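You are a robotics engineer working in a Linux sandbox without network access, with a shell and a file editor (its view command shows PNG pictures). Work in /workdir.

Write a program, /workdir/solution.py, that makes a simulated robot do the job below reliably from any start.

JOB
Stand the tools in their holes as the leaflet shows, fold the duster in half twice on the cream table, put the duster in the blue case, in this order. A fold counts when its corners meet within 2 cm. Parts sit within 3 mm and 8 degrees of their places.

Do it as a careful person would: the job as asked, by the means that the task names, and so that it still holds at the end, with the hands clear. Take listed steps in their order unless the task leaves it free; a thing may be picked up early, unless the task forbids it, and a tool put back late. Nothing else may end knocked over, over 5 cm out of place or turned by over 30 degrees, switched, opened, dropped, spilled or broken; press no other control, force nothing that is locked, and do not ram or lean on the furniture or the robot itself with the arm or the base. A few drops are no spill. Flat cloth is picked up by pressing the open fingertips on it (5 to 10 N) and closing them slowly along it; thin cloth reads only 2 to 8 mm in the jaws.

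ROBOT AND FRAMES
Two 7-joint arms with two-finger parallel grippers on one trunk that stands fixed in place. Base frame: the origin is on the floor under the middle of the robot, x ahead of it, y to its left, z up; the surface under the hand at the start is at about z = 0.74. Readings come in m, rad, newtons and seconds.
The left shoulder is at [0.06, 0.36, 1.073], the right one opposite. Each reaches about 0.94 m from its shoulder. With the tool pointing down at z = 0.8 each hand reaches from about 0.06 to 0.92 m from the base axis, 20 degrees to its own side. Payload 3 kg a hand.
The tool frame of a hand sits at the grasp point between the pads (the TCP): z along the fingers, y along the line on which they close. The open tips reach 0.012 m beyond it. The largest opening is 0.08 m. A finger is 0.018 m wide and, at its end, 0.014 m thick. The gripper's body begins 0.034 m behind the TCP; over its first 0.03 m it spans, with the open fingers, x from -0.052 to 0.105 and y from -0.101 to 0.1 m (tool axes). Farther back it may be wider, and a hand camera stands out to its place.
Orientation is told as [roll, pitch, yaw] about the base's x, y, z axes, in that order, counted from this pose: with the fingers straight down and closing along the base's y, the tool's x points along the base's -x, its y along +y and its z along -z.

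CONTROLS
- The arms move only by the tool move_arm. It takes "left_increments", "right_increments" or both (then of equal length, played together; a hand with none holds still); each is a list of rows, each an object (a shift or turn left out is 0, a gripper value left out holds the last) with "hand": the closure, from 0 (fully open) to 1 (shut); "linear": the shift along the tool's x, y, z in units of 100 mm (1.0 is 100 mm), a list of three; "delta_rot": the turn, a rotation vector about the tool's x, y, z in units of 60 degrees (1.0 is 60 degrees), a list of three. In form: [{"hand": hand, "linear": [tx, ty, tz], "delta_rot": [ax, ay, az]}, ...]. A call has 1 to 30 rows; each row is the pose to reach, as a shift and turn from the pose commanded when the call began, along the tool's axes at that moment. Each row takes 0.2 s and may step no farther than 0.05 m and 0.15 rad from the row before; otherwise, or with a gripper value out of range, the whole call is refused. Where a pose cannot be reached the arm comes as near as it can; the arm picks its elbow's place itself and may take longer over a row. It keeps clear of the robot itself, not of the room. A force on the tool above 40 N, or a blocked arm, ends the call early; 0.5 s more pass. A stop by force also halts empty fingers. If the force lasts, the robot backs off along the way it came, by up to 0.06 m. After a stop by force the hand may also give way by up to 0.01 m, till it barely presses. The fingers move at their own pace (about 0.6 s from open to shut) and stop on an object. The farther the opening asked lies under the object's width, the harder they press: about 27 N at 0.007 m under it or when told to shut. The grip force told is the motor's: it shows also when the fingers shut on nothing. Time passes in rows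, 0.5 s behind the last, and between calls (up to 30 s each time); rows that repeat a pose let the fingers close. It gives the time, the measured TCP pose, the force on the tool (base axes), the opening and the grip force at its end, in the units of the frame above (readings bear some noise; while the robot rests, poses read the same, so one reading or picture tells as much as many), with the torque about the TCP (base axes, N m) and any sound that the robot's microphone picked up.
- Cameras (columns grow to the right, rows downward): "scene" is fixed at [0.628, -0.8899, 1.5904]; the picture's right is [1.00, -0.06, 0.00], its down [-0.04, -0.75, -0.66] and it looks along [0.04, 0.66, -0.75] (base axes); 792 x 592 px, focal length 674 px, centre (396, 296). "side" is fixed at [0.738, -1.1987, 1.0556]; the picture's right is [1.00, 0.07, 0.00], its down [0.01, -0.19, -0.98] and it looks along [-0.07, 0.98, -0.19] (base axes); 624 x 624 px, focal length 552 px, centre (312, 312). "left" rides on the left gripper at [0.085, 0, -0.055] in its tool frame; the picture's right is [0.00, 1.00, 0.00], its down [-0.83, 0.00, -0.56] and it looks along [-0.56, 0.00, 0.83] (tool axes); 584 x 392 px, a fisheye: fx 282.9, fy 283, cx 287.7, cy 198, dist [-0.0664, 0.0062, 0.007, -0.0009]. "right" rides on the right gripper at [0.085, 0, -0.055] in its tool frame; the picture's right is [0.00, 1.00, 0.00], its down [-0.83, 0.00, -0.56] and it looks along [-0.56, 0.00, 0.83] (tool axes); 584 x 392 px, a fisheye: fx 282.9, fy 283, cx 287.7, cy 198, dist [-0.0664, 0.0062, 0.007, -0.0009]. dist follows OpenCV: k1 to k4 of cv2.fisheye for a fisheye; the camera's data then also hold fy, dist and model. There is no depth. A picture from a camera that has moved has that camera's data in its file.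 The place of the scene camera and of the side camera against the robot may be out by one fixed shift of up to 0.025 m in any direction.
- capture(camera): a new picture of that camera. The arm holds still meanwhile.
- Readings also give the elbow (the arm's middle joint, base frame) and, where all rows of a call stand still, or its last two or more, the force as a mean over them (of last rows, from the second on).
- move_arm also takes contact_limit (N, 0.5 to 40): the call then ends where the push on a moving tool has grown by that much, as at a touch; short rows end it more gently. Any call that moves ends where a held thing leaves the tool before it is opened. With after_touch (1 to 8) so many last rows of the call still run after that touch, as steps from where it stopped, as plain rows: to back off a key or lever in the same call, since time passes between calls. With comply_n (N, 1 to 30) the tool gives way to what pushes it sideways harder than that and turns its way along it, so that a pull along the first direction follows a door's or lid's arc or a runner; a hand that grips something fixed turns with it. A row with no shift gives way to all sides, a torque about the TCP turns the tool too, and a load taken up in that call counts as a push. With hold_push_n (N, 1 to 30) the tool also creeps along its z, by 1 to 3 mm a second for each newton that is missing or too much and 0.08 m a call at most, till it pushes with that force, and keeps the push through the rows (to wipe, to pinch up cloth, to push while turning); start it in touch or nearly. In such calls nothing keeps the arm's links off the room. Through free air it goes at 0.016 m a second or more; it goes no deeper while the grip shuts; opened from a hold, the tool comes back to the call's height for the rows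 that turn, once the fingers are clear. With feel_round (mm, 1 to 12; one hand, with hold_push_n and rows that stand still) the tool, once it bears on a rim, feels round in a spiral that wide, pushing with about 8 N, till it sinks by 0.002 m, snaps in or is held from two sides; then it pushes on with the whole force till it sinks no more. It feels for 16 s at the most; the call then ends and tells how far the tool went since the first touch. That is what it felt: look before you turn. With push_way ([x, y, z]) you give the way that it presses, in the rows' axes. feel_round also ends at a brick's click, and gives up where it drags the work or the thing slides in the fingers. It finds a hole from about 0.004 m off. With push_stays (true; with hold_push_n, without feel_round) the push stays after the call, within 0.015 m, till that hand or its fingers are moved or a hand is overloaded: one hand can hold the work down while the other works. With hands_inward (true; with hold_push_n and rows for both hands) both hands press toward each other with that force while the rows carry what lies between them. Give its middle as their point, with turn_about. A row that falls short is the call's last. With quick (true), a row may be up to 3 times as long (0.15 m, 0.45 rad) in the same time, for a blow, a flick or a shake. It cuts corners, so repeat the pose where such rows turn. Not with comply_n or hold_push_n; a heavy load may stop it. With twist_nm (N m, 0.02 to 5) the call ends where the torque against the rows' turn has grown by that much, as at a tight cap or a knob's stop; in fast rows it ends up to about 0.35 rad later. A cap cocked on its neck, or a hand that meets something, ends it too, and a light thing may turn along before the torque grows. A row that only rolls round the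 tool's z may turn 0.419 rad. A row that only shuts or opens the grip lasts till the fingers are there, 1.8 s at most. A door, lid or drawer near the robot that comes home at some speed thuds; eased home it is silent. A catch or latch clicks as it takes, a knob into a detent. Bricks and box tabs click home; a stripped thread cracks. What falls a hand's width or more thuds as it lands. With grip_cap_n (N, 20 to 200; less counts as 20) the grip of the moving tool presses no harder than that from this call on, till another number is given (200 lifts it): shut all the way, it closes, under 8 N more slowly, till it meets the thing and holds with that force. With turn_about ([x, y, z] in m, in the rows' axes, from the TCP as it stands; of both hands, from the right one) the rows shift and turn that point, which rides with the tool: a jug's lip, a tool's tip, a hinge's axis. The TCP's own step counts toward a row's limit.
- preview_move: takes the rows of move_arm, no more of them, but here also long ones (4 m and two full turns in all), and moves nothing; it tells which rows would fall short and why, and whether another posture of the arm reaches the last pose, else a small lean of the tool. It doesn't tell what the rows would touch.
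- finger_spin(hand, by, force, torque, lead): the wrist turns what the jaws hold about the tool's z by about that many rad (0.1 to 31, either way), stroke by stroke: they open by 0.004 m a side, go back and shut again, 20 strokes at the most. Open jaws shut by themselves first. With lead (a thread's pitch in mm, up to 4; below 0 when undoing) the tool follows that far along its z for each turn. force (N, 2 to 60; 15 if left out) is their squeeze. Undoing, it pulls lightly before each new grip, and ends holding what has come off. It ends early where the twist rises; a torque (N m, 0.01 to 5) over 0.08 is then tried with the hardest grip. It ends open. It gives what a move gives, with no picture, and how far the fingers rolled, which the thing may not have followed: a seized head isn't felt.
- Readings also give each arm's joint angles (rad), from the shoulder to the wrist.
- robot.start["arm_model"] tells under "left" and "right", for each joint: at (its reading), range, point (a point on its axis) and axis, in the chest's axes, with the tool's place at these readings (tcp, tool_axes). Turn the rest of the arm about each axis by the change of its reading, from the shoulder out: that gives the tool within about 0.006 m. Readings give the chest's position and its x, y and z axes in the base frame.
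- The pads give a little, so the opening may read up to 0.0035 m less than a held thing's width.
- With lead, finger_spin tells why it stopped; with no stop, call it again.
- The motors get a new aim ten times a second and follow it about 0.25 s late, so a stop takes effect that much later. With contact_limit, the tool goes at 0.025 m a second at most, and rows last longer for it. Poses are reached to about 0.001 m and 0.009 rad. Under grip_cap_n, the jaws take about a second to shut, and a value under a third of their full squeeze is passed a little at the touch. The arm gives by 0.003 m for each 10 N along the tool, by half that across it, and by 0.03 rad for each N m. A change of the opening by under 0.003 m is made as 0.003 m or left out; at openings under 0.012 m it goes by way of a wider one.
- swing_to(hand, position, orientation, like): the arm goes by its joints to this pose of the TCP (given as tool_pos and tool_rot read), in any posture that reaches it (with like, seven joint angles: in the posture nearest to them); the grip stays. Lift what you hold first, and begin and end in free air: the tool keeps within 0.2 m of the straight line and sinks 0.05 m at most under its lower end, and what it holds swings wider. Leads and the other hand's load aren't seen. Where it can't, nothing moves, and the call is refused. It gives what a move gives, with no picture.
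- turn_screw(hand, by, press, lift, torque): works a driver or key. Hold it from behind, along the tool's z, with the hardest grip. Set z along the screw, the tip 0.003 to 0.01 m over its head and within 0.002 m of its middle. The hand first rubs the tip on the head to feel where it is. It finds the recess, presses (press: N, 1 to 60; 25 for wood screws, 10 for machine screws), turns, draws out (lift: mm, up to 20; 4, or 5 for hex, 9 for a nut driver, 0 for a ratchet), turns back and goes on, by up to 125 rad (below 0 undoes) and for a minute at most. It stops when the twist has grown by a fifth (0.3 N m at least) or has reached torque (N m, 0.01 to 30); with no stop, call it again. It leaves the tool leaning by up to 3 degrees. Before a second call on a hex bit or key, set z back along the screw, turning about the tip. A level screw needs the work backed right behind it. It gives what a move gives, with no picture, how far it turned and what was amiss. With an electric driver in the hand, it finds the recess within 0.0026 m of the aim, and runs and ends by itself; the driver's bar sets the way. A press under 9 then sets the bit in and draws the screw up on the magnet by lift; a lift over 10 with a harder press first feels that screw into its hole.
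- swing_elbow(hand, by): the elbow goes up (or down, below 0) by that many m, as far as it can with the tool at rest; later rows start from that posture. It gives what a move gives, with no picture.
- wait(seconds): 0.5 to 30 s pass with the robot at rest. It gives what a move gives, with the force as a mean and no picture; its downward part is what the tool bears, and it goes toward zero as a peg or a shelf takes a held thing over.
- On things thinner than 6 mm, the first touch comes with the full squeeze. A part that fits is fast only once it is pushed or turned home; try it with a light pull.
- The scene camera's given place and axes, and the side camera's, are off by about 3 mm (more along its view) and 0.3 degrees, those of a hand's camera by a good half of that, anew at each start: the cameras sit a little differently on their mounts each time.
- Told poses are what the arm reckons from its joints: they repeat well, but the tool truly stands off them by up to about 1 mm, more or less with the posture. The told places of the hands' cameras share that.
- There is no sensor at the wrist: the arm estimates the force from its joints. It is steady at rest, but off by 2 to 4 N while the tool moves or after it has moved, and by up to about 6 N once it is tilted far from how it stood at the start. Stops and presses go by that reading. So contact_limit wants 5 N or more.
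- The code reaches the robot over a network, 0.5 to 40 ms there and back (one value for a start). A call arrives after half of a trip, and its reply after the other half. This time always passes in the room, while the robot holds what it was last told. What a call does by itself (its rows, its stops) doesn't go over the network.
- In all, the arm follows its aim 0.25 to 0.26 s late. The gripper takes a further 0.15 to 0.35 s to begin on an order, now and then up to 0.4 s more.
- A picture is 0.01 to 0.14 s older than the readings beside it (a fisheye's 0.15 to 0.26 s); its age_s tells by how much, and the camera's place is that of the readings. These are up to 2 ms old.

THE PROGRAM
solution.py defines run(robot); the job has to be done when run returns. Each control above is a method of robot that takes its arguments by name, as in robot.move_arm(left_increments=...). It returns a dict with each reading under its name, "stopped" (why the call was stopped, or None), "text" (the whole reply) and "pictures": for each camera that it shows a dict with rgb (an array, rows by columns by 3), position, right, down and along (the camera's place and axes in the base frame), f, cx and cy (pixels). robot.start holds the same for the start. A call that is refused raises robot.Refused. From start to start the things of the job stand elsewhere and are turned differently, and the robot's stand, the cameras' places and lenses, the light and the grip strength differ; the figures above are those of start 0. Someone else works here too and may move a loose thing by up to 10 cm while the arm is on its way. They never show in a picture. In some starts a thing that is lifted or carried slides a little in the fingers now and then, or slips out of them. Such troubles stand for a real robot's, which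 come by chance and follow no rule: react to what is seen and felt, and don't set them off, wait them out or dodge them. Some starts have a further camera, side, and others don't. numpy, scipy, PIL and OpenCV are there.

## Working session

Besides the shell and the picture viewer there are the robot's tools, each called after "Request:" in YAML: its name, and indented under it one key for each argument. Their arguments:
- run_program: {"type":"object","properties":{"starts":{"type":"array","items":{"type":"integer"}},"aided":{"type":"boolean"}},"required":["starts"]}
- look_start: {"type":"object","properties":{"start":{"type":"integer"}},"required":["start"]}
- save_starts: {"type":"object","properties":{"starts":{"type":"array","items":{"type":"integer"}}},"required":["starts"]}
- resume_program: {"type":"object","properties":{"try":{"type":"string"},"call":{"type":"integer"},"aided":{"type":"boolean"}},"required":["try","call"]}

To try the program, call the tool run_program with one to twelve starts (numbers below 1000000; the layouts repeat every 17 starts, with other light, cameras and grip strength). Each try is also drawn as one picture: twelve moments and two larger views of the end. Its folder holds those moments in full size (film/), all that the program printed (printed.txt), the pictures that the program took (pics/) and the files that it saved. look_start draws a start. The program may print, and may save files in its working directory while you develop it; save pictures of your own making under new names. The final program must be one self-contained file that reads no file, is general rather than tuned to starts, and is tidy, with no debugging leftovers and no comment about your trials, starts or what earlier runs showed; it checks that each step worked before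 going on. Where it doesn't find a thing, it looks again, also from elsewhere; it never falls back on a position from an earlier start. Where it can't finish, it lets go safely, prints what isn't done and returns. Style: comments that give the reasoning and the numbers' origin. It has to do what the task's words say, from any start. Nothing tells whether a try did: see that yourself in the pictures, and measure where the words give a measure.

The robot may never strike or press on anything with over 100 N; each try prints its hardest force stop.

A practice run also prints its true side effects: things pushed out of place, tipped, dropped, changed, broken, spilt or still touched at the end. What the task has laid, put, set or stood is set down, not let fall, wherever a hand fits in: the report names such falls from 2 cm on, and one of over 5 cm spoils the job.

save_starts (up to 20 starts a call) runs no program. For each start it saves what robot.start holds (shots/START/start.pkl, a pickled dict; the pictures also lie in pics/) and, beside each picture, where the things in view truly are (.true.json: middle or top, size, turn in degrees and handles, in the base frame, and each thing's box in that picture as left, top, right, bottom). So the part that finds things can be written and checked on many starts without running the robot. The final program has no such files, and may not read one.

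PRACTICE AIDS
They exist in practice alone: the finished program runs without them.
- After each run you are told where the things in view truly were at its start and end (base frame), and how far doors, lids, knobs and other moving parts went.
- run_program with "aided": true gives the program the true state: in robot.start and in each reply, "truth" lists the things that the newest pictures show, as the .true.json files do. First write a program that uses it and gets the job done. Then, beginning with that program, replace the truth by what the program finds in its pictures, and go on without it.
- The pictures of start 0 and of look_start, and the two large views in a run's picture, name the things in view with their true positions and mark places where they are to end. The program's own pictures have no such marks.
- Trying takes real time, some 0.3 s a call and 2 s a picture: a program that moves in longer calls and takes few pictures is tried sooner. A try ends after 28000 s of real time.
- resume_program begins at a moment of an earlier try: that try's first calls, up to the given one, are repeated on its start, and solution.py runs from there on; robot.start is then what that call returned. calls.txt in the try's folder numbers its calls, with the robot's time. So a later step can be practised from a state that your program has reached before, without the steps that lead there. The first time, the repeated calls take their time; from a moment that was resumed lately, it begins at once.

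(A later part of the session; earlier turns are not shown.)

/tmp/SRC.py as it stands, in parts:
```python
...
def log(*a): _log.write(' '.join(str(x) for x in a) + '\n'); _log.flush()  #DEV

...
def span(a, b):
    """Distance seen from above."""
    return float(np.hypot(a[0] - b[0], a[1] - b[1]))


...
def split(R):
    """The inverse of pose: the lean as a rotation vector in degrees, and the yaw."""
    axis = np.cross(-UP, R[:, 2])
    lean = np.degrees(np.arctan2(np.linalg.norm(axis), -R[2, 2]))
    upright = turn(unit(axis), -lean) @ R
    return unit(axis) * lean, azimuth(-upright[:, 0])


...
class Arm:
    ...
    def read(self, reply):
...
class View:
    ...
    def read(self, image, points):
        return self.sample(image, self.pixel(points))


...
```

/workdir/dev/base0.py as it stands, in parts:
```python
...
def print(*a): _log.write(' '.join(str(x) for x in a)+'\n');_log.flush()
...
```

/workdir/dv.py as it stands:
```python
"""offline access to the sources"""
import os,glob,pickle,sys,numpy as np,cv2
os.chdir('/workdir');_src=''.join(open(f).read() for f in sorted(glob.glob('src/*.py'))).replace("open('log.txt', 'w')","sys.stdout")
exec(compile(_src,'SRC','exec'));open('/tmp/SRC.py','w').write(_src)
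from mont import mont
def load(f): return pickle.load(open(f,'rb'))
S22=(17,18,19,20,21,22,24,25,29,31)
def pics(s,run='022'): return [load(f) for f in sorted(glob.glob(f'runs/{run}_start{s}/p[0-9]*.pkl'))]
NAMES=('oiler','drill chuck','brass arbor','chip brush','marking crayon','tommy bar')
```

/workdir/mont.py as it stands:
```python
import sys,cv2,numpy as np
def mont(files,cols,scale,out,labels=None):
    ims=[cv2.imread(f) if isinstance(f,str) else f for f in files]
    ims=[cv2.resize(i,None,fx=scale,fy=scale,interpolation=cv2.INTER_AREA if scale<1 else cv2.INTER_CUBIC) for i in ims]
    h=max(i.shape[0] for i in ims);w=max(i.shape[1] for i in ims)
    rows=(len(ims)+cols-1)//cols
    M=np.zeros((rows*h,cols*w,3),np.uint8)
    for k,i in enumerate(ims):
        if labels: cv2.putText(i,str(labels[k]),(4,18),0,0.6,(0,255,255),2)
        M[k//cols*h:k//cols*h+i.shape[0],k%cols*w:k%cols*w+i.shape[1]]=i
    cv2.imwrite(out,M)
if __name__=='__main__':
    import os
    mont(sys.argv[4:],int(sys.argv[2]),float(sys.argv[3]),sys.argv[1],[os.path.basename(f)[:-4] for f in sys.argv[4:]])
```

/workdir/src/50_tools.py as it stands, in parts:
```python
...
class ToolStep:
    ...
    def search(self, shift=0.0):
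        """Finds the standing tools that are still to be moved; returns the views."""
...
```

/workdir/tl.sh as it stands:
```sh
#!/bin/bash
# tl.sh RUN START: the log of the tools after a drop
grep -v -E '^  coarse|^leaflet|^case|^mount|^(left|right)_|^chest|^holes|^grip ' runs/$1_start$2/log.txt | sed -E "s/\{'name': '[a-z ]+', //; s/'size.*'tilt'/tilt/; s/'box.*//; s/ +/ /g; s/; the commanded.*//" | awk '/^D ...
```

```bash
cd /workdir; for s in 141 142 143 144 145 146; do echo == $s; ./tl.sh 074 $s | grep -v '^pin' | sed -E "s/, 'foot_top.*//; s/'centre': //" | head -40; grep -E '^(not seated|FINAL|TOOLS|GAVE)' runs/074_start$s/log.txt | tr '\n' ';'; echo; done
```

```text
== 141
DROP oiler s 0.81 [0.0602 0.3002]
SETBACK 65 the oiler has slipped out
fallen oiler [0.536 0.076 0.7826] az -115 tilt 68 alike 0.96 score 1.59 [0.535, 0.076, 0.78], tilt: 64
fallen oiler [0.5369 0.0756 0.7825] az -117 tilt 67 alike 0.94 score 1.52 [0.535, 0.076, 0.78], tilt: 64
fallen grip oiler skew 180 lean 0 rise 0.045 cover 0.0120 room 0.0064 False
grasp 0.0227 [0.5336 0.0695 0.7854] [ 0.2 -2.5 -0.4]
lay [0.44 0.039] -180 0 15
fallen oiler [ 0.6087 -0.3362 0.7524] az -133 tilt 92 alike 1.00 score 1.48 [0.608, -0.337, 0.752], tilt: 90
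fallen grip oiler skew 180 lean 50 rise 0.045 cover 0.0110 room 0.0086 True
grasp 0.0226 [ 0.6037 -0.3414 0.7553] [ 2.1 -2.1 -1.5]
inhand oiler [ 0.2 1.4 -0.6] 0 0.0226
down foot 0.7638 [-0.3 -2.4 0.7] 0.0226 [-0.0027 0.002 ]
DROP brass arbor s 0.80 [0.1543 0.2914]
SETBACK 224 the brass arbor has slipped out
fallen brass arbor [0.593 0.0462 0.7495] az 142 tilt 91 alike 0.94 score 1.56 [0.592, 0.044, 0.748], tilt: 90
fallen grip brass arbor skew 180 lean 0 rise 0.027 cover -0.0190 room 0.0057 False
grasp 0.0 [0.5926 0.0459 0.7785] [-0.3 -1.4 -0.7]
SETBACK 258 the brass arbor is not between the pads
fallen brass arbor [0.593 0.0459 0.7485] az 142 tilt 90 alike 0.98 score 1.66 [0.592, 0.044, 0.748], tilt: 90
fallen grip brass arbor skew 0 lean 0 rise 0.027 cover -0.0190 room 0.0058 False
grasp 0.0 [0.5927 0.046 0.7787] [-0.7 -0.9 -0.5]
SETBACK 291 the brass arbor is not between the pads
grasp 0.0125 [0.5486 0.1465 0.7973] [-0.5 -1. -1.5]
inhand brush [ 0.4 0.9 -0.2] 0 0.0125
down foot 0.7463 [-1. -0.2 0.2] 0.0125 [-0.0001 -0.0005]
SETBACK 376 the marking crayon did not go into its hole
fallen marking crayon [0.5814 0.0001 0.7953] az 150 tilt 25 alike 1.00 score 1.53 [0.581, 0.0, 0.793], tilt: 25
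fallen marking crayon [0.5813 0. 0.7952] az 150 tilt 27 alike 1.00 score 1.52 [0.581, 0.0, 0.793], tilt: 25
fallen marking crayon [0.5807 0.0014 0.7904] az 152 tilt 31 alike 0.70 score 0.99 [0.581, 0.0, 0.793], tilt: 25
fallen marking crayon [ 0.5817 -0.0002 0.7945] az 153 tilt 25 alike 1.00 score 1.51 [0.581, 0.0, 0.793], tilt: 25
fallen grip marking crayon skew -20 lean 25 rise 0.023 cover 0.0147 room -0.0009 False
grasp 0.0093 [ 0.5863 -0.0019 0.7839] [ 0.5 -0.5 -0.9]
lay [0.44 0.0547] 0 -35 -20
fallen marking crayon [ 0.6002 -0.3328 0.7455] az -170 tilt 89 alike 1.00 score 1.78 [0.599, -0.333, 0.745], tilt: 90
fallen grip marking crayon skew 180 lean 50 rise 0.045 cover 0.0042 room 0.0148 True
grasp 0.009 [ 0.5902 -0.3341 0.7552] [ 0.9 -2.1 0. ]
inhand crayon [-1.6 -0.4 1.8] 5 0.009
down foot 0.7651 [-2.9 -3. -3.3] 0.009 [ 0.0102 -0.0001]
SETBACK 582 the tommy bar did not go into its hole
fallen tommy bar [ 0.6661 -0.0829 0.753 ] az 130 tilt 98 alike 0.94 score 1.69 [0.665, -0.083, 0.751], tilt: 97
not seated ['marking crayon'];not seated ['tommy bar'];not seated ['brass arbor'];FINAL ['brass arbor'];not seated ['brass arbor'];FINAL ['brass arbor'];not seated ['brass arbor'];FINAL ['brass arbor'];GAVE UP not in their holes: brass arbor;
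== 142
DROP oiler s 0.00 [0.0725 0.2957]
SETBACK 63 the oiler has slipped out
fallen oiler [ 0.4233 -0.1067 0.7689] az -120 tilt 64 alike 0.93 score 1.48 [0.421, -0.107, 0.766], tilt: 65
fallen oiler [ 0.4231 -0.1072 0.7679] az -121 tilt 68 alike 0.96 score 1.49 [0.421, -0.107, 0.766], tilt: 65
fallen grip oiler skew 180 lean 0 rise 0.038 cover 0.0120 room 0.0085 False
grasp 0.0224 [ 0.4242 -0.1073 0.7689] [-0.9 -1.2 -0.1]
lay [0.48 0.046] -180 0 15
fallen oiler [ 0.5655 -0.5069 0.7523] az -134 tilt 91 alike 0.98 score 1.49 [0.564, -0.507, 0.752], tilt: 90
fallen grip oiler skew 180 lean 50 rise 0.045 cover 0.0110 room 0.0086 True
grasp 0.0222 [ 0.5601 -0.5124 0.7555] [-0.7 0.8 -0.3]
inhand oiler [ 0.4 0.6 -0.5] 1 0.0222
down foot 0.7455 [-0.7 -0.3 0.5] 0.0222 [0.0026 0.0031]
DROP brass arbor s 0.55 [0.1529 0.1925]
SETBACK 213 the brass arbor has slipped out
fallen brass arbor [ 0.429 -0.2624 0.753 ] az -32 tilt 89 alike 0.99 score 1.66 [0.428, -0.264, 0.752], tilt: 90
fallen brass arbor [ 0.4301 -0.2611 0.753 ] az -34 tilt 95 alike 0.98 score 1.41 [0.428, -0.264, 0.752], tilt: 90
fallen grip brass arbor skew 180 lean 0 rise 0.027 cover 0.0085 room 0.0185 False
grasp 0.0148 [ 0.4301 -0.2611 0.7568] [0. 1.4 0.1]
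lay [0.48 0.0353] -180 0 -5
fallen brass arbor [ 0.5584 -0.5146 0.7484] az -134 tilt 90 alike 1.00 score 1.29 [0.557, -0.514, 0.748], tilt: 90
fallen grip brass arbor skew 180 lean 50 rise 0.027 cover 0.0070 room 0.0142 True
grasp 0.0148 [ 0.5577 -0.5153 0.7554] [0.9 0.1 0.2]
inhand arbor [0.5 0.4 0. ] 1 0.0148
down foot 0.7548 [-0.3 0.1 -0.8] 0.0148 [-0.0018 0.0076]
not seated [];FINAL [];TOOLS DONE 425.8;
== 143
DROP oiler s 0.00 [0.1956 0.27 ]
SETBACK 61 the oiler has slipped out
fallen oiler [ 0.5984 -0.012 0.7546] az -176 tilt 93 alike 0.82 score 1.37 [0.599, -0.011, 0.752], tilt: 90
fallen oiler [ 0.5985 -0.0123 0.755 ] az -176 tilt 92 alike 0.99 score 1.48 [0.599, -0.011, 0.752], tilt: 90
fallen grip oiler skew 180 lean -20 rise 0.038 cover 0.0110 room 0.0056 False
grasp 0.0229 [ 0.5987 -0.0122 0.7547] [-0.2 0.3 1. ]
lay [0.44 0.046] -180 0 -20
fallen oiler [ 0.6414 -0.373 0.7534] az -135 tilt 92 alike 0.99 score 1.47 [0.642, -0.372, 0.752], tilt: 90
fallen grip oiler skew 180 lean 50 rise 0.045 cover 0.0110 room 0.0086 True
grasp 0.0223 [ 0.6368 -0.378 0.7556] [-0.7 3. 1. ]
inhand oiler [ 0.1 -0.2 0.5] 0 0.0223
down foot 0.7469 [ 0.7 0.4 -0.2] 0.0223 [0.0025 0.0029]
DROP brass arbor s 0.15 [0.0637 0.3257]
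SETBACK 208 the brass arbor has slipped out
fallen brass arbor [0.5646 0.11 0.747 ] az 116 tilt 94 alike 0.93 score 1.24 [0.566, 0.11, 0.748], tilt: 90
fallen grip brass arbor skew 200 lean 0 rise 0.027 cover 0.0070 room 0.0084 False
grasp 0.0 [0.5649 0.1098 0.7529] [ 0.1 1.8 -1.9]
SETBACK 234 the brass arbor is not between the pads
fallen brass arbor [0.5273 0.0793 0.7533] az 115 tilt 95 alike 0.91 score 1.38 [0.525, 0.08, 0.748], tilt: 90
fallen brass arbor [0.5235 0.0805 0.7472] az 111 tilt 97 alike 0.94 score 1.28 [0.525, 0.08, 0.748], tilt: 90
fallen grip brass arbor skew 0 lean 0 rise 0.027 cover 0.0070 room 0.0175 False
grasp 0.0148 [0.5238 0.0806 0.7526] [ 0.5 0.5 -0.9]
lay [0.44 0.035] 0 35 0
fallen brass arbor [ 0.6384 -0.3838 0.7479] az -102 tilt 93 alike 0.95 score 1.24 [0.636, -0.382, 0.748], tilt: 90
fallen grip brass arbor skew 180 lean 50 rise 0.027 cover 0.0070 room 0.0142 True
grasp 0.0151 [ 0.6387 -0.3834 0.7553] [-1.7 3.6 0.4]
inhand arbor [0.1 0. 0.6] 1 0.0151
down foot 0.7584 [0.5 2.6 0.2] 0.0151 [-0.0073 0.0008]
not seated [];FINAL [];TOOLS DONE 434.7;
== 144
DROP oiler s 0.93 [0.2684 0.0861]
SETBACK 61 the oiler has slipped out
fallen oiler [ 0.53 -0.2487 0.7593] az -125 tilt 92 alike 0.95 score 1.57 [0.531, -0.248, 0.756], tilt: 90
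fallen oiler [ 0.53 -0.2485 0.7582] az -126 tilt 91 alike 1.00 score 1.67 [0.531, -0.248, 0.756], tilt: 90
fallen grip oiler skew 180 lean 0 rise 0.038 cover 0.0120 room 0.0252 False
grasp 0.0262 [ 0.5299 -0.2493 0.7584] [ 2.9 -0.6 0. ]
lay [0.44 0.046] -180 0 -1
fallen oiler [ 0.5353 -0.3777 0.7492] az -70 tilt 89 alike 0.36 score 0.55 [-0.062, -0.769, 0.012], tilt: 90
fallen oiler [ 0.5476 -0.0001 0.7566] az 62 tilt 111 alike 0.13 score 0.54 [-0.062, -0.769, 0.012], tilt: 90
fallen oiler [ 0.616 -0.337 0.7757] az -24 tilt 94 alike 0.14 score 0.62 [-0.062, -0.769, 0.012], tilt: 90
SETBACK 178 the oiler was not found
fallen oiler [0.547 0.0002 0.7576] az 61 tilt 112 alike 0.13 score 0.52 [-0.062, -0.769, 0.012], tilt: 90
fallen oiler [ 0.6289 -0.343 0.7668] az -25 tilt 107 alike 0.14 score 0.61 [-0.062, -0.769, 0.012], tilt: 90
SETBACK 241 the oiler was not found
grasp 0.0192 [ 0.4991 -0.0612 0.7671] [ 1.3 -0.8 -0.1]
inhand chuck [-0.2 -0.1 -0.4] 0 0.0192
inhand chuck [0.2 0.7 0.2] 0 0.0192
CASE LOST
SETBACK 280 the blue case was not found
fallen drill chuck [ 0.4989 -0.0623 0.7631] az 129 tilt 2 alike 0.98 score 1.28 [0.5, -0.062, 0.766], tilt: 0
grasp 0.0192 [ 0.4988 -0.0611 0.7668] [0.8 0.8 0.5]
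inhand chuck [-0.4 0.8 0.6] 0 0.0192
inhand chuck [-0.1 0.6 -0.1] 0 0.0192
CASE LOST
SETBACK 327 the blue case was not found
fallen drill chuck [ 0.4989 -0.0627 0.7631] az 102 tilt 2 alike 0.98 score 1.27 [0.5, -0.063, 0.766], tilt: 0
grasp 0.0192 [ 0.4971 -0.061 0.7671] [-0.6 -0.4 0.3]
inhand chuck [-0.2 0.8 0.3] 1 0.0192
inhand chuck [-0.9 0. 1.1] 0 0.0192
CASE LOST
SETBACK 373 the blue case was not found
grasp 0.0154 [ 0.5991 -0.104 0.7674] [ 1.2 -0.5 2.8]
DROP brass arbor s 0.77 [0.2175 0.1293]
SETBACK 409 the brass arbor has slipped out
fallen brass arbor [ 0.4224 -0.2563 0.7678] az 72 tilt 1 alike 0.96 score 1.21 [0.422, -0.256, 0.767], tilt: 0
grasp 0.0154 [ 0.4219 -0.2558 0.7671] [-0.7 0.2 0.8]
inhand arbor [-0.9 -0.1 -1. ] 0 0.0154
inhand arbor [-1. -0.4 -0.8] 0 0.0154
CASE LOST
SETBACK 448 the blue case was not found
GAVE UP the blue case was not found;
== 145
DROP oiler s 0.00 [0.0758 0.39 ]
SETBACK 62 the oiler has slipped out
fallen oiler [0.5858 0.1498 0.7527] az 137 tilt 91 alike 0.99 score 1.47 [0.587, 0.149, 0.752], tilt: 90
fallen oiler [0.5863 0.1471 0.7554] az 137 tilt 91 alike 0.99 score 1.49 [0.587, 0.149, 0.752], tilt: 90
fallen grip oiler skew 180 lean 50 rise 0.045 cover 0.0110 room 0.0086 True
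grasp 0.0232 [0.5813 0.152 0.7556] [ 0.4 -3.5 1.8]
inhand oiler [-0.1 -0.1 -0.4] 1 0.0232
down foot 0.7462 [ 0.3 -1.5 1.9] 0.0232 [-0.0027 0.0029]
DROP brass arbor s 0.00 [0.1272 0.4065]
SETBACK 170 the brass arbor has slipped out
fallen brass arbor [0.6086 0.0733 0.7456] az 158 tilt 95 alike 0.86 score 1.32 [0.61, 0.072, 0.748], tilt: 90
fallen brass arbor [0.6095 0.073 0.7455] az 158 tilt 92 alike 0.93 score 1.32 [0.61, 0.072, 0.748], tilt: 90
fallen grip brass arbor skew -90 lean -20 rise 0.027 cover -0.0048 room 0.0107 False
grasp 0.0412 [0.61 0.0729 0.7666] [ 0.4 -1.2 4.4]
lay [0.44 0.035] 90 0 -20
[212] ! right p [ 0.6082 -0.0004 0.8995] off [0.0067 0.4178 0.0945] ang 57.5 q [ 0.66 0.656 -0.031 1.531 -0.199 1.206 -0.63 ] F [ 1.6 -0.1 1. ] stopped in row 2 (right hand): the held thing 
SETBACK 212 the right arm did not get where it should
fallen brass arbor [0.5994 0.0379 0.7656] az -120 tilt 88 alike 0.88 score 1.36 [0.598, 0.037, 0.766], tilt: 89
fallen brass arbor [0.599 0.0365 0.7661] az -120 tilt 90 alike 0.79 score 1.15 [0.598, 0.037, 0.766], tilt: 89
fallen grip brass arbor skew -20 lean 25 rise 0.018 cover 0.0147 room 0.0040 False
touch [ 0.0002 -0.0004 0.0053] [ 1.6 -2. 2.5]
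grasp 0.0152 [0.6036 0.0435 0.7723] [ 1.4 -0.7 2.2]
lay [0.44 0.044] 0 30 15
fallen brass arbor [ 0.6098 -0.4179 0.747 ] az -106 tilt 90 alike 0.97 score 1.28 [0.607, -0.417, 0.748], tilt: 90
fallen grip brass arbor skew 180 lean 50 rise 0.031 cover 0.0070 room 0.0148 True
grasp 0.0152 [ 0.6088 -0.4219 0.7549] [ 1.2 -1.1 0.9]
inhand arbor [-0.1 -0.9 -0.4] 1 0.0152
down foot 0.7648 [1.8 2.2 0.1] 0.0152 [ 0.0066 -0.0044]
not seated [];FINAL [];TOOLS DONE 425.3;
== 146
DROP oiler s 0.64 [0.1905 0.16 ]
SETBACK 67 the oiler has slipped out
fallen oiler [ 0.5256 -0.2386 0.7577] az -49 tilt 93 alike 0.99 score 1.63 [0.525, -0.238, 0.756], tilt: 90
fallen grip oiler skew 180 lean 0 rise 0.038 cover 0.0120 room 0.0227 False
grasp 0.0226 [ 0.5258 -0.2392 0.7572] [ 0.3 -0.1 -0.2]
lay [0.44 0.046] -180 0 -3
fallen oiler [ 0.6092 -0.4798 0.7531] az -136 tilt 92 alike 1.00 score 1.46 [0.608, -0.48, 0.752], tilt: 90
fallen grip oiler skew 180 lean 50 rise 0.045 cover 0.0110 room 0.0086 True
grasp 0.0226 [ 0.6041 -0.4848 0.7558] [-0.4 -2.9 3.6]
inhand oiler [ 0.6 -0.2 -0.8] 0 0.0226
down foot 0.7458 [-0.2 1.5 0.7] 0.0226 [0.0029 0.0018]
DROP brass arbor s 0.79 [0.1644 0.1396]
SETBACK 210 the brass arbor has slipped out
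fallen brass arbor [ 0.5287 -0.2672 0.7516] az -100 tilt 91 alike 0.97 score 1.44 [0.528, -0.268, 0.752], tilt: 90
fallen brass arbor [ 0.5288 -0.2663 0.7507] az -100 tilt 92 alike 0.98 score 1.43 [0.528, -0.268, 0.752], tilt: 90
fallen grip brass arbor skew 180 lean 0 rise 0.027 cover 0.0062 room 0.0069 False
[245] ! right p [ 0.5293 -0.2656 0.7581] off [-0.0001 0.0002 0.0016] ang 0.1 q [-0.424 0.56 0.503 2.372 -0.789 0.368 -0.635] F [1.5 0.2 1.7] stopped in row 1 (right hand): the force on the t
grasp 0.0161 [ 0.5293 -0.2656 0.7581] [1.5 0.2 1.7]
lay [0.44 0.0352] -180 0 -2
fallen brass arbor [ 0.6615 -0.4092 0.7649] az -6 tilt 105 alike 0.68 score 0.80 [0.53, -0.268, 0.752], tilt: 90
fallen brass arbor [ 0.6714 -0.4038 0.7631] az 166 tilt 75 alike 0.70 score 0.82 [0.53, -0.268, 0.752], tilt: 90
fallen grip brass arbor skew 180 lean 0 rise 0.027 cover 0.0120 room 0.0228 False
grasp 0.0021 [ 0.672 -0.4039 0.7634] [-1.6 -0.3 1.9]
SETBACK 291 the brass arbor is not between the pads
fallen brass arbor [ 0.7458 -0.3594 0.7807] az -106 tilt 40 alike 0.74 score 0.98 [0.53, -0.268, 0.752], tilt: 90
fallen brass arbor [ 0.7354 -0.3595 0.773 ] az -55 tilt 33 alike 0.71 score 1.10 [0.53, -0.268, 0.752], tilt: 90
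fallen grip brass arbor skew 180 lean 0 rise 0.027 cover 0.0120 room 0.0075 True
grasp 0.0029 [ 0.7347 -0.36 0.7732] [-0.3 0. 0.4]
SETBACK 329 the brass arbor is not between the pads
grasp 0.0125 [0.5483 0.0034 0.7972] [-1.5 0.1 0.3]
inhand brush [ 0.9 0.1 -0.1] 1 0.0125
down foot 0.7640 [-1. -0.3 -0.3] 0.0125 [ 0.0006 -0.0004]
SETBACK 468 the brass arbor is not between the pads
fallen brass arbor [ 0.7226 -0.3465 0.7708] az -72 tilt 28 alike 0.63 score 1.06 [0.53, -0.268, 0.752], tilt: 90
fallen grip brass arbor skew 180 lean 25 rise 0.031 cover 0.0147 room 0.0070 True
grasp 0.0026 [ 0.7235 -0.3478 0.7747] [-1.2 -1.3 1. ]
SETBACK 495 the brass arbor is not between the pads
fallen brass arbor [ 0.747 -0.3676 0.7718] az 148 tilt 56 alike 0.73 score 0.89 [0.53, -0.268, 0.752], tilt: 90
fallen brass arbor [ 0.7391 -0.3343 0.7671] az -86 tilt 56 alike 0.59 score 0.95 [0.53, -0.268, 0.752], tilt: 90
fallen brass arbor [ 0.7269 -0.3555 0.7731] az 125 tilt 117 alike 0.34 score 0.98 [0.53, -0.268, 0.752], tilt: 90
not seated ['brass arbor'];FINAL ['brass arbor'];not seated ['brass arbor'];FINAL ['brass arbor'];GAVE UP the blue case was not found;
```

```bash
cd /workdir; cat > /tmp/a.py <<'EOF'
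import glob,re
seen=set()
for d in sorted(glob.glob('runs/0*_start*')):
    if d[5:8] in('073','074'): continue
    try: L=open(d+'/log.txt').read().split('STATE tools')[0].split('\n')
    except: continue
    if not any(l.startswith('pin ') for l in L): continue
    for i,l in enumerate(L):
        if l.startswith('FINAL'): break
        if 'left the tool' in l or 'has slipped out' in l and 'left the tool' not in ' '.join(L[max(0,i-25):i]):
            pin=[x for x in L[:i] if x.startswith('pin ')][-1]
            after=[x for x in L[i:] if x.startswith('pin '+pin[4:9])]
            m=re.search(r'p \[(.*?)\]',l);r=re.search(r'row \d+',l)
            print(d[5:],pin[4:].split('[')[0],'from',pin.split('[')[-1],'hand',m and m[1],r and r[0],'->',after and after[0].split('[')[-1])
EOF
python - < /tmp/a.py; cat > /tmp/a.py <<'EOF'
from dv import *
ims=[];lab=[]
for d,name,near in (('runs/074_start146','brass arbor',(0.528,-0.268)),('runs/074_start144','oiler',(0.531,-0.248)),('runs/074_start141','brass arbor',(0.592,0.044))):
    k=0
    for f in sorted(glob.glob(d+'/p[0-9]*.pkl')):
        pic,T,p,R=load(f)
        if name in T and span(T[name]['centre'],near)<0.003 and span(p,near)<0.02 and k<2: k+=1;ims.append(pic['rgb'][:300,100:480,::-1]);lab.append(d[9:]+f[-8:-4])
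mont(ims,3,1.3,'v/a.png',lab)
EOF
python - < /tmp/a.py
```

```text
024_start41 drill chuck  from 0.566, 0.083, 0.766] hand 0.5659 0.0822 0.8793 row 6 -> 0.601, 0.088, 0.75]
024_start48 brass arbor  from 0.494, -0.049, 0.767] hand  0.4942 -0.0488  0.8772 row 6 -> 0.492, -0.047, 0.767]
026_start48 drill chuck  from 0.695, 0.072, 0.766] hand 0.695  0.071  0.8752 row 7 -> 0.715, 0.06, 0.75]
026_start52 drill chuck  from 0.724, -0.018, 0.766] hand  0.7216 -0.0166  0.8418 row 6 -> 0.724, -0.015, 0.766]
028_start40 tommy bar  from 0.525, -0.046, 0.778] hand  0.5242 -0.0454  0.867  row 7 -> 0.518, -0.078, 0.76]
028_start45 brass arbor  from 0.686, 0.084, 0.767] hand 0.6873 0.0842 0.8849 row 7 -> 0.687, 0.084, 0.767]
028_start51 brass arbor  from 0.765, -0.104, 0.767] hand  0.7644 -0.1049  0.877  row 7 -> 0.764, -0.1, 0.767]
055_start88 brass arbor  from 0.588, 0.136, 0.767] hand 0.5879 0.1372 0.8768 row 7 -> 0.618, 0.151, 0.748]
055_start95 drill chuck  from 0.697, -0.062, 0.766] hand  0.6972 -0.0623  0.8811 row 7 -> 0.709, -0.027, 0.75]
069_start109 drill chuck  from 0.565, 0.083, 0.766] hand 0.5669 0.0837 0.8772 row 7 -> 0.554, 0.05, 0.75]
069_start116 drill chuck  from 0.695, 0.072, 0.766] hand 0.6955 0.0722 0.8532 row 7 -> 0.695, 0.07, 0.766]
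```

View /workdir/v/a.png

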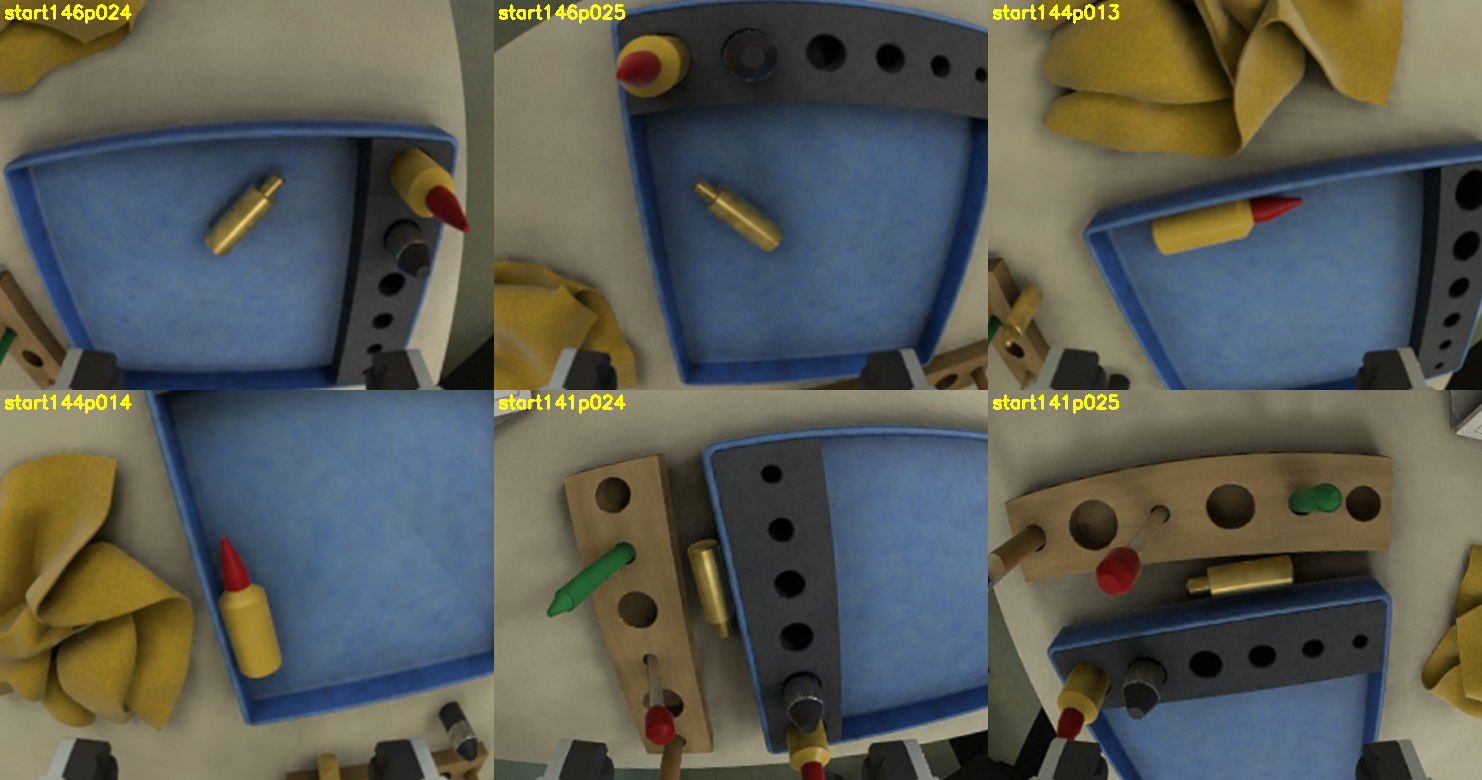

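```bash
cd /workdir; awk '/^\[245\]/{f=1} f' runs/074_start146/log.txt | grep -v -E '^(left|right)_|coarse|^grip|^leaflet|^chest' | sed -E "s/\{'name': '[a-z ]+', //; s/'size.*//; s/ +/ /g" | cut -c1-260 | sed -n '1,8p;28,90p' | cut -c1-200; grep -n -E ' (24[0-9]|25[0-9]|26[0-9])\.[0-9]' runs/074_start146/calls.txt | cut -c1-160 | head -30
```

```text
[245] ! right p [ 0.5293 -0.2656 0.7581] off [-0.0001 0.0002 0.0016] ang 0.1 q [-0.424 0.56 0.503 2.372 -0.789 0.368 -0.635] F [1.5 0.2 1.7] stopped in row 1 (right hand): the force on the tool passed
grasp 0.0161 [ 0.5293 -0.2656 0.7581] [1.5 0.2 1.7]
lay [0.44 0.0352] -180 0 -2
pin brass arbor [ 0.5953 -0.4851 0.74 ] [0. 0.] [0.53, -0.268, 0.752]
fallen brass arbor [ 0.6615 -0.4092 0.7649] az -6 tilt 105 alike 0.68 score 0.80 'centre': [0.53, -0.268, 0.752], 
pin brass arbor [ 0.6605 -0.4039 0.74 ] [0.82 0.31] [0.53, -0.268, 0.752]
fallen brass arbor [ 0.6714 -0.4038 0.7631] az 166 tilt 75 alike 0.70 score 0.82 'centre': [0.53, -0.268, 0.752], 
fallen grip brass arbor skew 180 lean 0 rise 0.027 cover 0.0120 room 0.0228 False
inhand crayon [ 0.4 0.1 -0.4] 0 0.0094
down foot 0.7463 [-0.8 0.1 1.4] 0.0094 [ 0.0002 -0.0013]
pin tommy bar [ 0.5966 -0.0452 0.746 ] [0.94 0.95] [0.596, -0.046, 0.778]
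grasp 0.0065 [ 0.5973 -0.0448 0.7812] [-1.3 -1.1 1.5]
holes {5: array([0.2, 0.4])}
inhand bar [ 1.5 -1.2 0. ] 0 0.0065
down foot 0.7463 [-0.1 -3.5 2. ] 0.0065 [ 0.0004 -0.0005]
case fit [ 0.5112 -0.2226 0. ] 123.1 0.93 [0.51, -0.223, 0.753] 123.0
not seated ['brass arbor']
FINAL ['brass arbor']
pin brass arbor [ 0.7354 -0.3605 0.746 ] [0.73 0.19] [0.53, -0.268, 0.752]
fallen brass arbor [ 0.7258 -0.3528 0.7779] az -72 tilt 32 alike 0.69 score 1.01 'centre': [0.53, -0.268, 0.752], 
fallen grip brass arbor skew 180 lean 0 rise 0.027 cover 0.0120 room 0.0070 True
grasp 0.0018 [ 0.7259 -0.3527 0.7781] [-1. -0.6 0. ]
SETBACK 468 the brass arbor is not between the pads
pin brass arbor [ 0.7378 -0.3646 0.746 ] [0.87 0.25] [0.53, -0.268, 0.752]
fallen brass arbor [ 0.7226 -0.3465 0.7708] az -72 tilt 28 alike 0.63 score 1.06 'centre': [0.53, -0.268, 0.752], 
fallen grip brass arbor skew 180 lean 25 rise 0.031 cover 0.0147 room 0.0070 True
grasp 0.0026 [ 0.7235 -0.3478 0.7747] [-1.2 -1.3 1. ]
SETBACK 495 the brass arbor is not between the pads
pin brass arbor [ 0.7384 -0.3615 0.746 ] [0.66 0.29] [0.53, -0.268, 0.752]
fallen brass arbor [ 0.747 -0.3676 0.7718] az 148 tilt 56 alike 0.73 score 0.89 'centre': [0.53, -0.268, 0.752], 
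pin brass arbor [ 0.7317 -0.3569 0.746 ] [0.37 0.43] [0.53, -0.268, 0.752]
fallen brass arbor [ 0.7391 -0.3343 0.7671] az -86 tilt 56 alike 0.59 score 0.95 'centre': [0.53, -0.268, 0.752], 
pin brass arbor [ 0.6477 -0.3914 0.74 ] [0.86 0.11] [0.53, -0.268, 0.752]
fallen brass arbor [ 0.7269 -0.3555 0.7731] az 125 tilt 117 alike 0.34 score 0.98 'centre': [0.53, -0.268, 0.752], 
fallen brass arbor [ 0.6471 -0.3024 0.7524] az -132 tilt 94 alike 0.55 score 0.85 'centre': [0.53, -0.268, 0.752], 
pin brass arbor [ 0.6619 -0.3147 0.746 ] [0.4 0.22] [0.53, -0.268, 0.752]
fallen brass arbor [ 0.7299 -0.352 0.7685] az 100 tilt 125 alike 0.42 score 0.96 'centre': [0.53, -0.268, 0.752], 
pin brass arbor [ 0.5317 -0.264 0.746 ] [0.16 0.99] [0.53, -0.268, 0.752]
fallen brass arbor [ 0.5318 -0.2672 0.7551] az -100 tilt 92 alike 0.97 score 1.39 'centre': [0.53, -0.268, 0.752], 
fallen grip brass arbor skew 180 lean 0 rise 0.027 cover 0.0106 room 0.0046 False
grasp 0.0151 [ 0.5317 -0.267 0.7568] [-0.1 -0.1 0.6]
[591] ! right p [ 0.5307 -0.2666 0.9004] off [-0.001 0.0004 0.0004] ang 0.2 q [-1.548 -0.483 1.78 2.419 0.731 0.756 -1.721] F [-0.4 0.6 -0.5] stopped in row 9 (right hand): the held thing left the too
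SETBACK 591 the brass arbor has slipped out
case fit [ 0.5116 -0.2225 0. ] 123.2 0.89 [0.51, -0.223, 0.753] 123.0
not seated ['brass arbor']
FINAL ['brass arbor']
pin brass arbor [ 0.5427 -0.2836 0.746 ] [0. 1.] [0.539, -0.268, 0.752]
fallen brass arbor [ 0.5406 -0.2676 0.7552] az -81 tilt 91 alike 0.95 score 1.37 'centre': [0.539, -0.268, 0.752], 
fallen grip brass arbor skew 180 lean -10 rise 0.018 cover 0.0108 room 0.0066 False
grasp 0.0151 [ 0.5399 -0.2588 0.758 ] [-0.9 0.7 1.8]
lay [0.44 0.044] -180 0 -11
pin brass arbor [ 0.602 -0.4818 0.74 ] [0.07 0.97] [0.601, -0.488, 0.748]
fallen brass arbor [ 0.6021 -0.488 0.7489] az -133 tilt 88 alike 1.00 score 1.29 'centre': [0.601, -0.488, 0.748], 
fallen grip brass arbor skew 180 lean 50 rise 0.027 cover 0.0070 room 0.0142 True
grasp 0.0151 [ 0.6024 -0.4879 0.7549] [-1.1 -2.9 3.9]
[658] ! right p [ 0.6015 -0.4885 0.8557] off [-0.0009 -0.0006 -0.0213] ang 0.1 q [-2.464 -0.829 1.983 2.251 1.857 1.412 -2.391] F [-1.9 -2.4 2.4] stopped in row 8 (right hand): the held thing left the
SETBACK 658 the brass arbor has slipped out
pin brass arbor [ 0.6033 -0.4808 0.74 ] [0. 1.] [0.605, -0.487, 0.748]
fallen brass arbor [ 0.6061 -0.4882 0.7505] az -131 tilt 89 alike 1.00 score 1.30 'centre': [0.605, -0.487, 0.748], 
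fallen grip brass arbor skew 180 lean 50 rise 0.027 cover 0.0070 room 0.0142 True
grasp 0.0151 [ 0.6068 -0.4877 0.755 ] [-0.1 -1.1 3. ]
holes {2: array([ 0.1, -0.7])}
inhand arbor [ 0. -0.3 -1.5] 1 0.0151
down foot 0.7629 [-2.4 1.5 -0.5] 0.0151 [0.0059 0.0036]
[695] ! right p [ 0.4422 -0.2749 0.7812] off [-0.0005 0.0001 -0.0087] ang 0.0 q [-1.581 -1.358 1.89 2.154 0.96 1.566 -0.962] F [-1.8 1.9 -0.1] stopped in row 10 (right hand): it sank and bears again, 
feel foot 0.7542 [-1.8 1.9 -0.1] 0.0151 [0.0054 0.0037] stopped in row 10 (right hand): it sank and bears again, or is held from two sides; the commanded pose is now the measured one
case fit [ 0.5336 -0.23 0. ] 133.1 0.18 [0.631, -0.127, 0.906] 130.0
case [ 0.7282 -0.3539 0. ] 316 0.5563833713531494
case fit [ 0.7429 -0.3714 0. ] 319.0 0.04 [0.824, -0.292, 0.79] 90.0
case [ 0.8328 -0.2945 0. ] 92 0.5933177471160889
case fit [ 0.871 -0.2692 0. ] 98.3 0.29 [0.824, -0.292, 0.79] 90.0
132:132 240.8 s move_arm
133:133 244.1 s move_arm
134:134 245.1 s move_arm
135:135 247.4 s move_arm
136:136 249.8 s move_arm
137:137 253.1 s move_arm
138:138 254.8 s move_arm
139:139 256.3 s wait
140:140 257.6 s move_arm
141:141 260.2 s move_arm
142:142 262.5 s move_arm
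143:143 263.5 s wait
144:144 263.5 s capture
145:145 266.5 s move_arm
146:146 267.5 s wait
147:147 267.5 s capture
```

View /workdir/runs/074_start146/film.png

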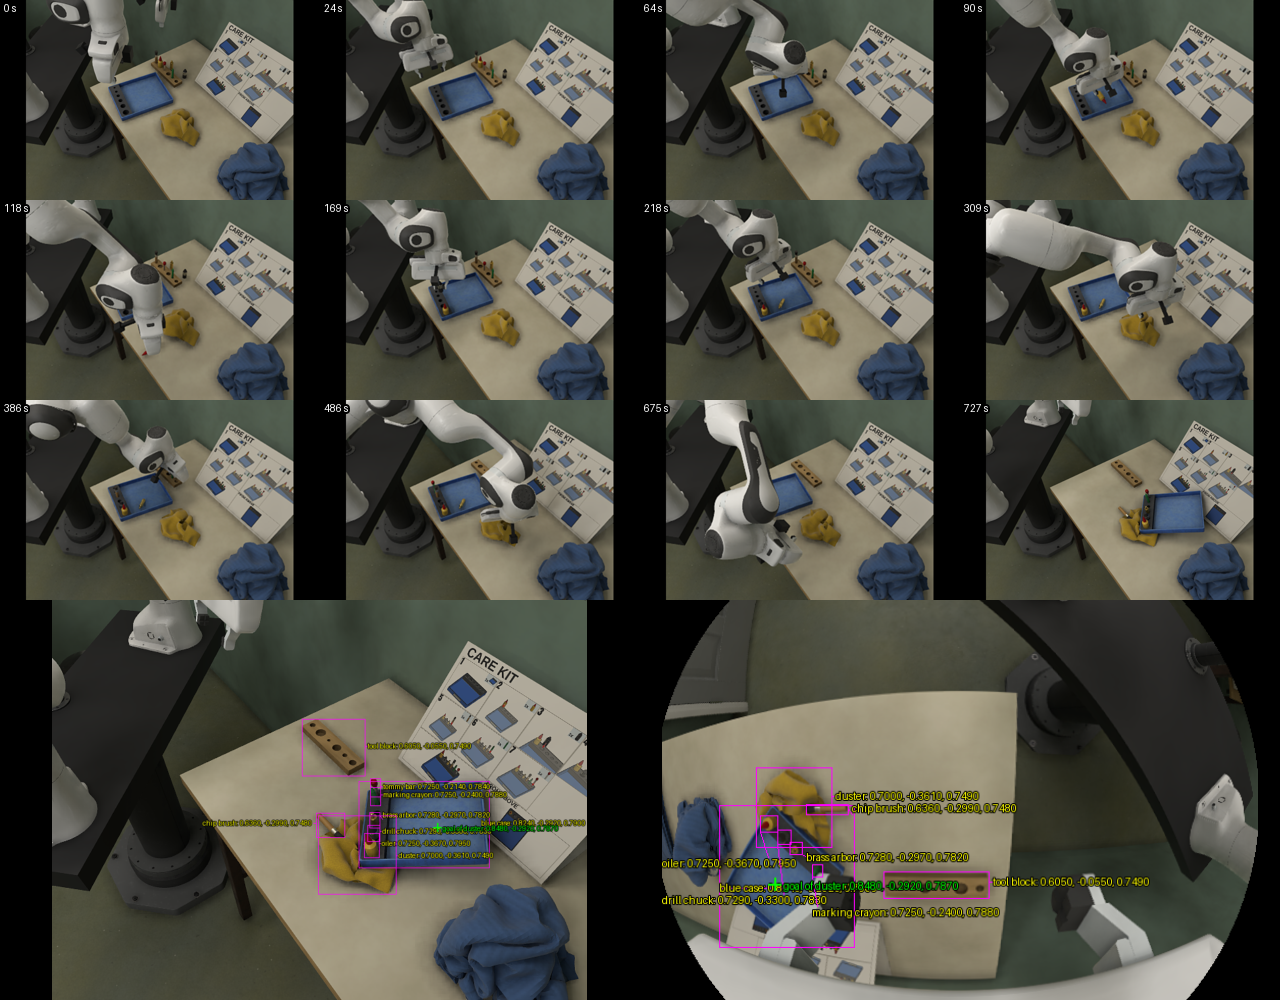

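```bash
cd /workdir; grep -v -E '^(left|right)_|coarse|^leaflet|^chest' runs/074_start141/log.txt | awk '/^pin chip brush/{f=1} f' | sed -E "s/\{'name': '[a-z ]+', //; s/'size.*//; s/ +/ /g; s/; the commanded.*//" | cut -c1-200 | sed -n '1,24p;42,66p'; grep -v -E '^(left|right)_|coarse|^leaflet|^chest' runs/074_start146/log.txt | grep -A3 -E '^inhand arbor \[ 0. ' | cut -c1-150
```

```text
pin chip brush [0.5486 0.1457 0.746 ] [0.88 0.98] [0.548, 0.145, 0.787]
grip chip brush 0.051 0 80 room 0.0050 0.0050
grasp 0.0125 [0.5486 0.1465 0.7973] [-0.5 -1. -1.5]
holes {2: array([-0.2, 0.6]), 3: array([-0.3, 0.8]), 4: array([-0.1, 0.9]), 5: array([0. , 0.4])}
inhand brush [ 0.4 0.9 -0.2] 0 0.0125
down foot 0.7463 [-1. -0.2 0.2] 0.0125 [-0.0001 -0.0005]
grip marking crayon 0.040 20 140 room 0.0048 0.0048
pin marking crayon [0.6477 0.0566 0.746 ] [1. 0.64] [0.646, 0.055, 0.781]
grip marking crayon 0.040 20 70 room 0.0050 0.0048
grasp 0.0093 [0.6477 0.0569 0.7865] [-0.5 0.1 -1. ]
holes {4: array([ 0.1, -0.7]), 5: array([ 0.2, -1. ])}
inhand crayon [-1.5 0.8 -0.1] 12 0.0093
down foot 0.7660 [-0.5 -0.7 -0.6] 0.0093 [0.0003 0.0001]
feel foot 0.7653 [-1.7 -2.6 5.2] 0.0093 [-0.0015 0.0013] None
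case fit [ 0.495 -0.0438 0. ] 320.6 0.94 [0.494, -0.045, 0.753] -39.0
not seated ['marking crayon']
SETBACK 376 the marking crayon did not go into its hole
grip marking crayon 0.045 20 130 room 0.0048 0.0048
pin marking crayon [0.5786 0.0034 0.746 ] [0.21 0.79] [0.581, 0.0, 0.793]
fallen marking crayon [0.5814 0.0001 0.7953] az 150 tilt 25 alike 1.00 score 1.53 'centre': [0.581, 0.0, 0.793], 
grip marking crayon 0.045 20 130 room 0.0048 0.0048
pin marking crayon [0.5786 0.003 0.746 ] [0.22 0.81] [0.581, 0.0, 0.793]
fallen marking crayon [0.5813 0. 0.7952] az 150 tilt 27 alike 1.00 score 1.52 'centre': [0.581, 0.0, 0.793], 
fallen marking crayon [0.5807 0.0014 0.7904] az 152 tilt 31 alike 0.70 score 0.99 'centre': [0.581, 0.0, 0.793], 
grip tommy bar 0.035 20 320 room 0.0047 0.0048
grasp 0.0064 [0.5885 0.0897 0.7812] [-0.2 -2.5 -0.1]
holes {5: array([ 0.1, -1.5])}
inhand bar [ 1.4 -2.2 -1.3] 8 0.0064
down foot 0.7649 [-0.8 0.1 -0.7] 0.0064 [0.0002 0.0004]
feel foot 0.7636 [-3. -3.6 5.9] 0.0064 [-0.0008 0.0041] None
case fit [ 0.4932 -0.0456 0. ] 319.9 0.96 [0.492, -0.046, 0.753] -40.0
not seated ['tommy bar']
SETBACK 582 the tommy bar did not go into its hole
grip tommy bar 0.035 20 140 room 0.0048 0.0048
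pin tommy bar [ 0.6114 -0.0244 0.74 ] [0. 0.01] [0.665, -0.083, 0.751]
fallen tommy bar [ 0.6661 -0.0829 0.753 ] az 130 tilt 98 alike 0.94 score 1.69 'centre': [0.665, -0.083, 0.751], 
grip tommy bar 0.035 20 60 room 0.0050 0.0048
pin tommy bar [ 0.6726 -0.0766 0.74 ] [0.92 0.08] [0.665, -0.083, 0.751]
fallen tommy bar [ 0.666 -0.0833 0.7516] az 129 tilt 98 alike 0.91 score 1.67 'centre': [0.665, -0.083, 0.751], 
fallen grip tommy bar skew 180 lean -10 rise 0.032 cover 0.0111 room 0.0040 False
grasp 0.0063 [ 0.6671 -0.0834 0.756 ] [1.2 0.1 2.5]
lay [0.44 0.0403] 180 0 -20
grip tommy bar 0.035 20 30 room 0.0050 0.0048
pin tommy bar [ 0.5934 -0.3559 0.74 ] [0.1 0.12] [0.604, -0.342, 0.746]
fallen tommy bar [ 0.6076 -0.3415 0.7466] az -137 tilt 80 alike 0.95 score 1.23 'centre': [0.604, -0.342, 0.746], 
fallen grip tommy bar skew 180 lean 50 rise 0.035 cover 0.0051 room 0.0127 True
grasp 0.006 [ 0.6054 -0.3437 0.7552] [ 1.2 -2.2 0.3]
holes {2: array([-1. , 0.6]), 5: array([-1.1, 0.5])}
inhand bar [-0. -0.1 -2.1] 7 0.006
inhand arbor [ 0.  -0.3 -1.5] 1 0.0151
down foot 0.7629 [-2.4  1.5 -0.5] 0.0151 [0.0059 0.0036]
[695] ! right p [ 0.4422 -0.2749  0.7812] off [-0.0005  0.0001 -0.0087] ang 0.0 q [-1.581 -1.358  1.89   2.154  0.96   1.566 -0.962] F [-1.8  1.9 -0.1
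feel foot 0.7542 [-1.8  1.9 -0.1] 0.0151 [0.0054 0.0037] stopped in row 10 (right hand): it sank and bears again, or is held from two sides; the comma
```

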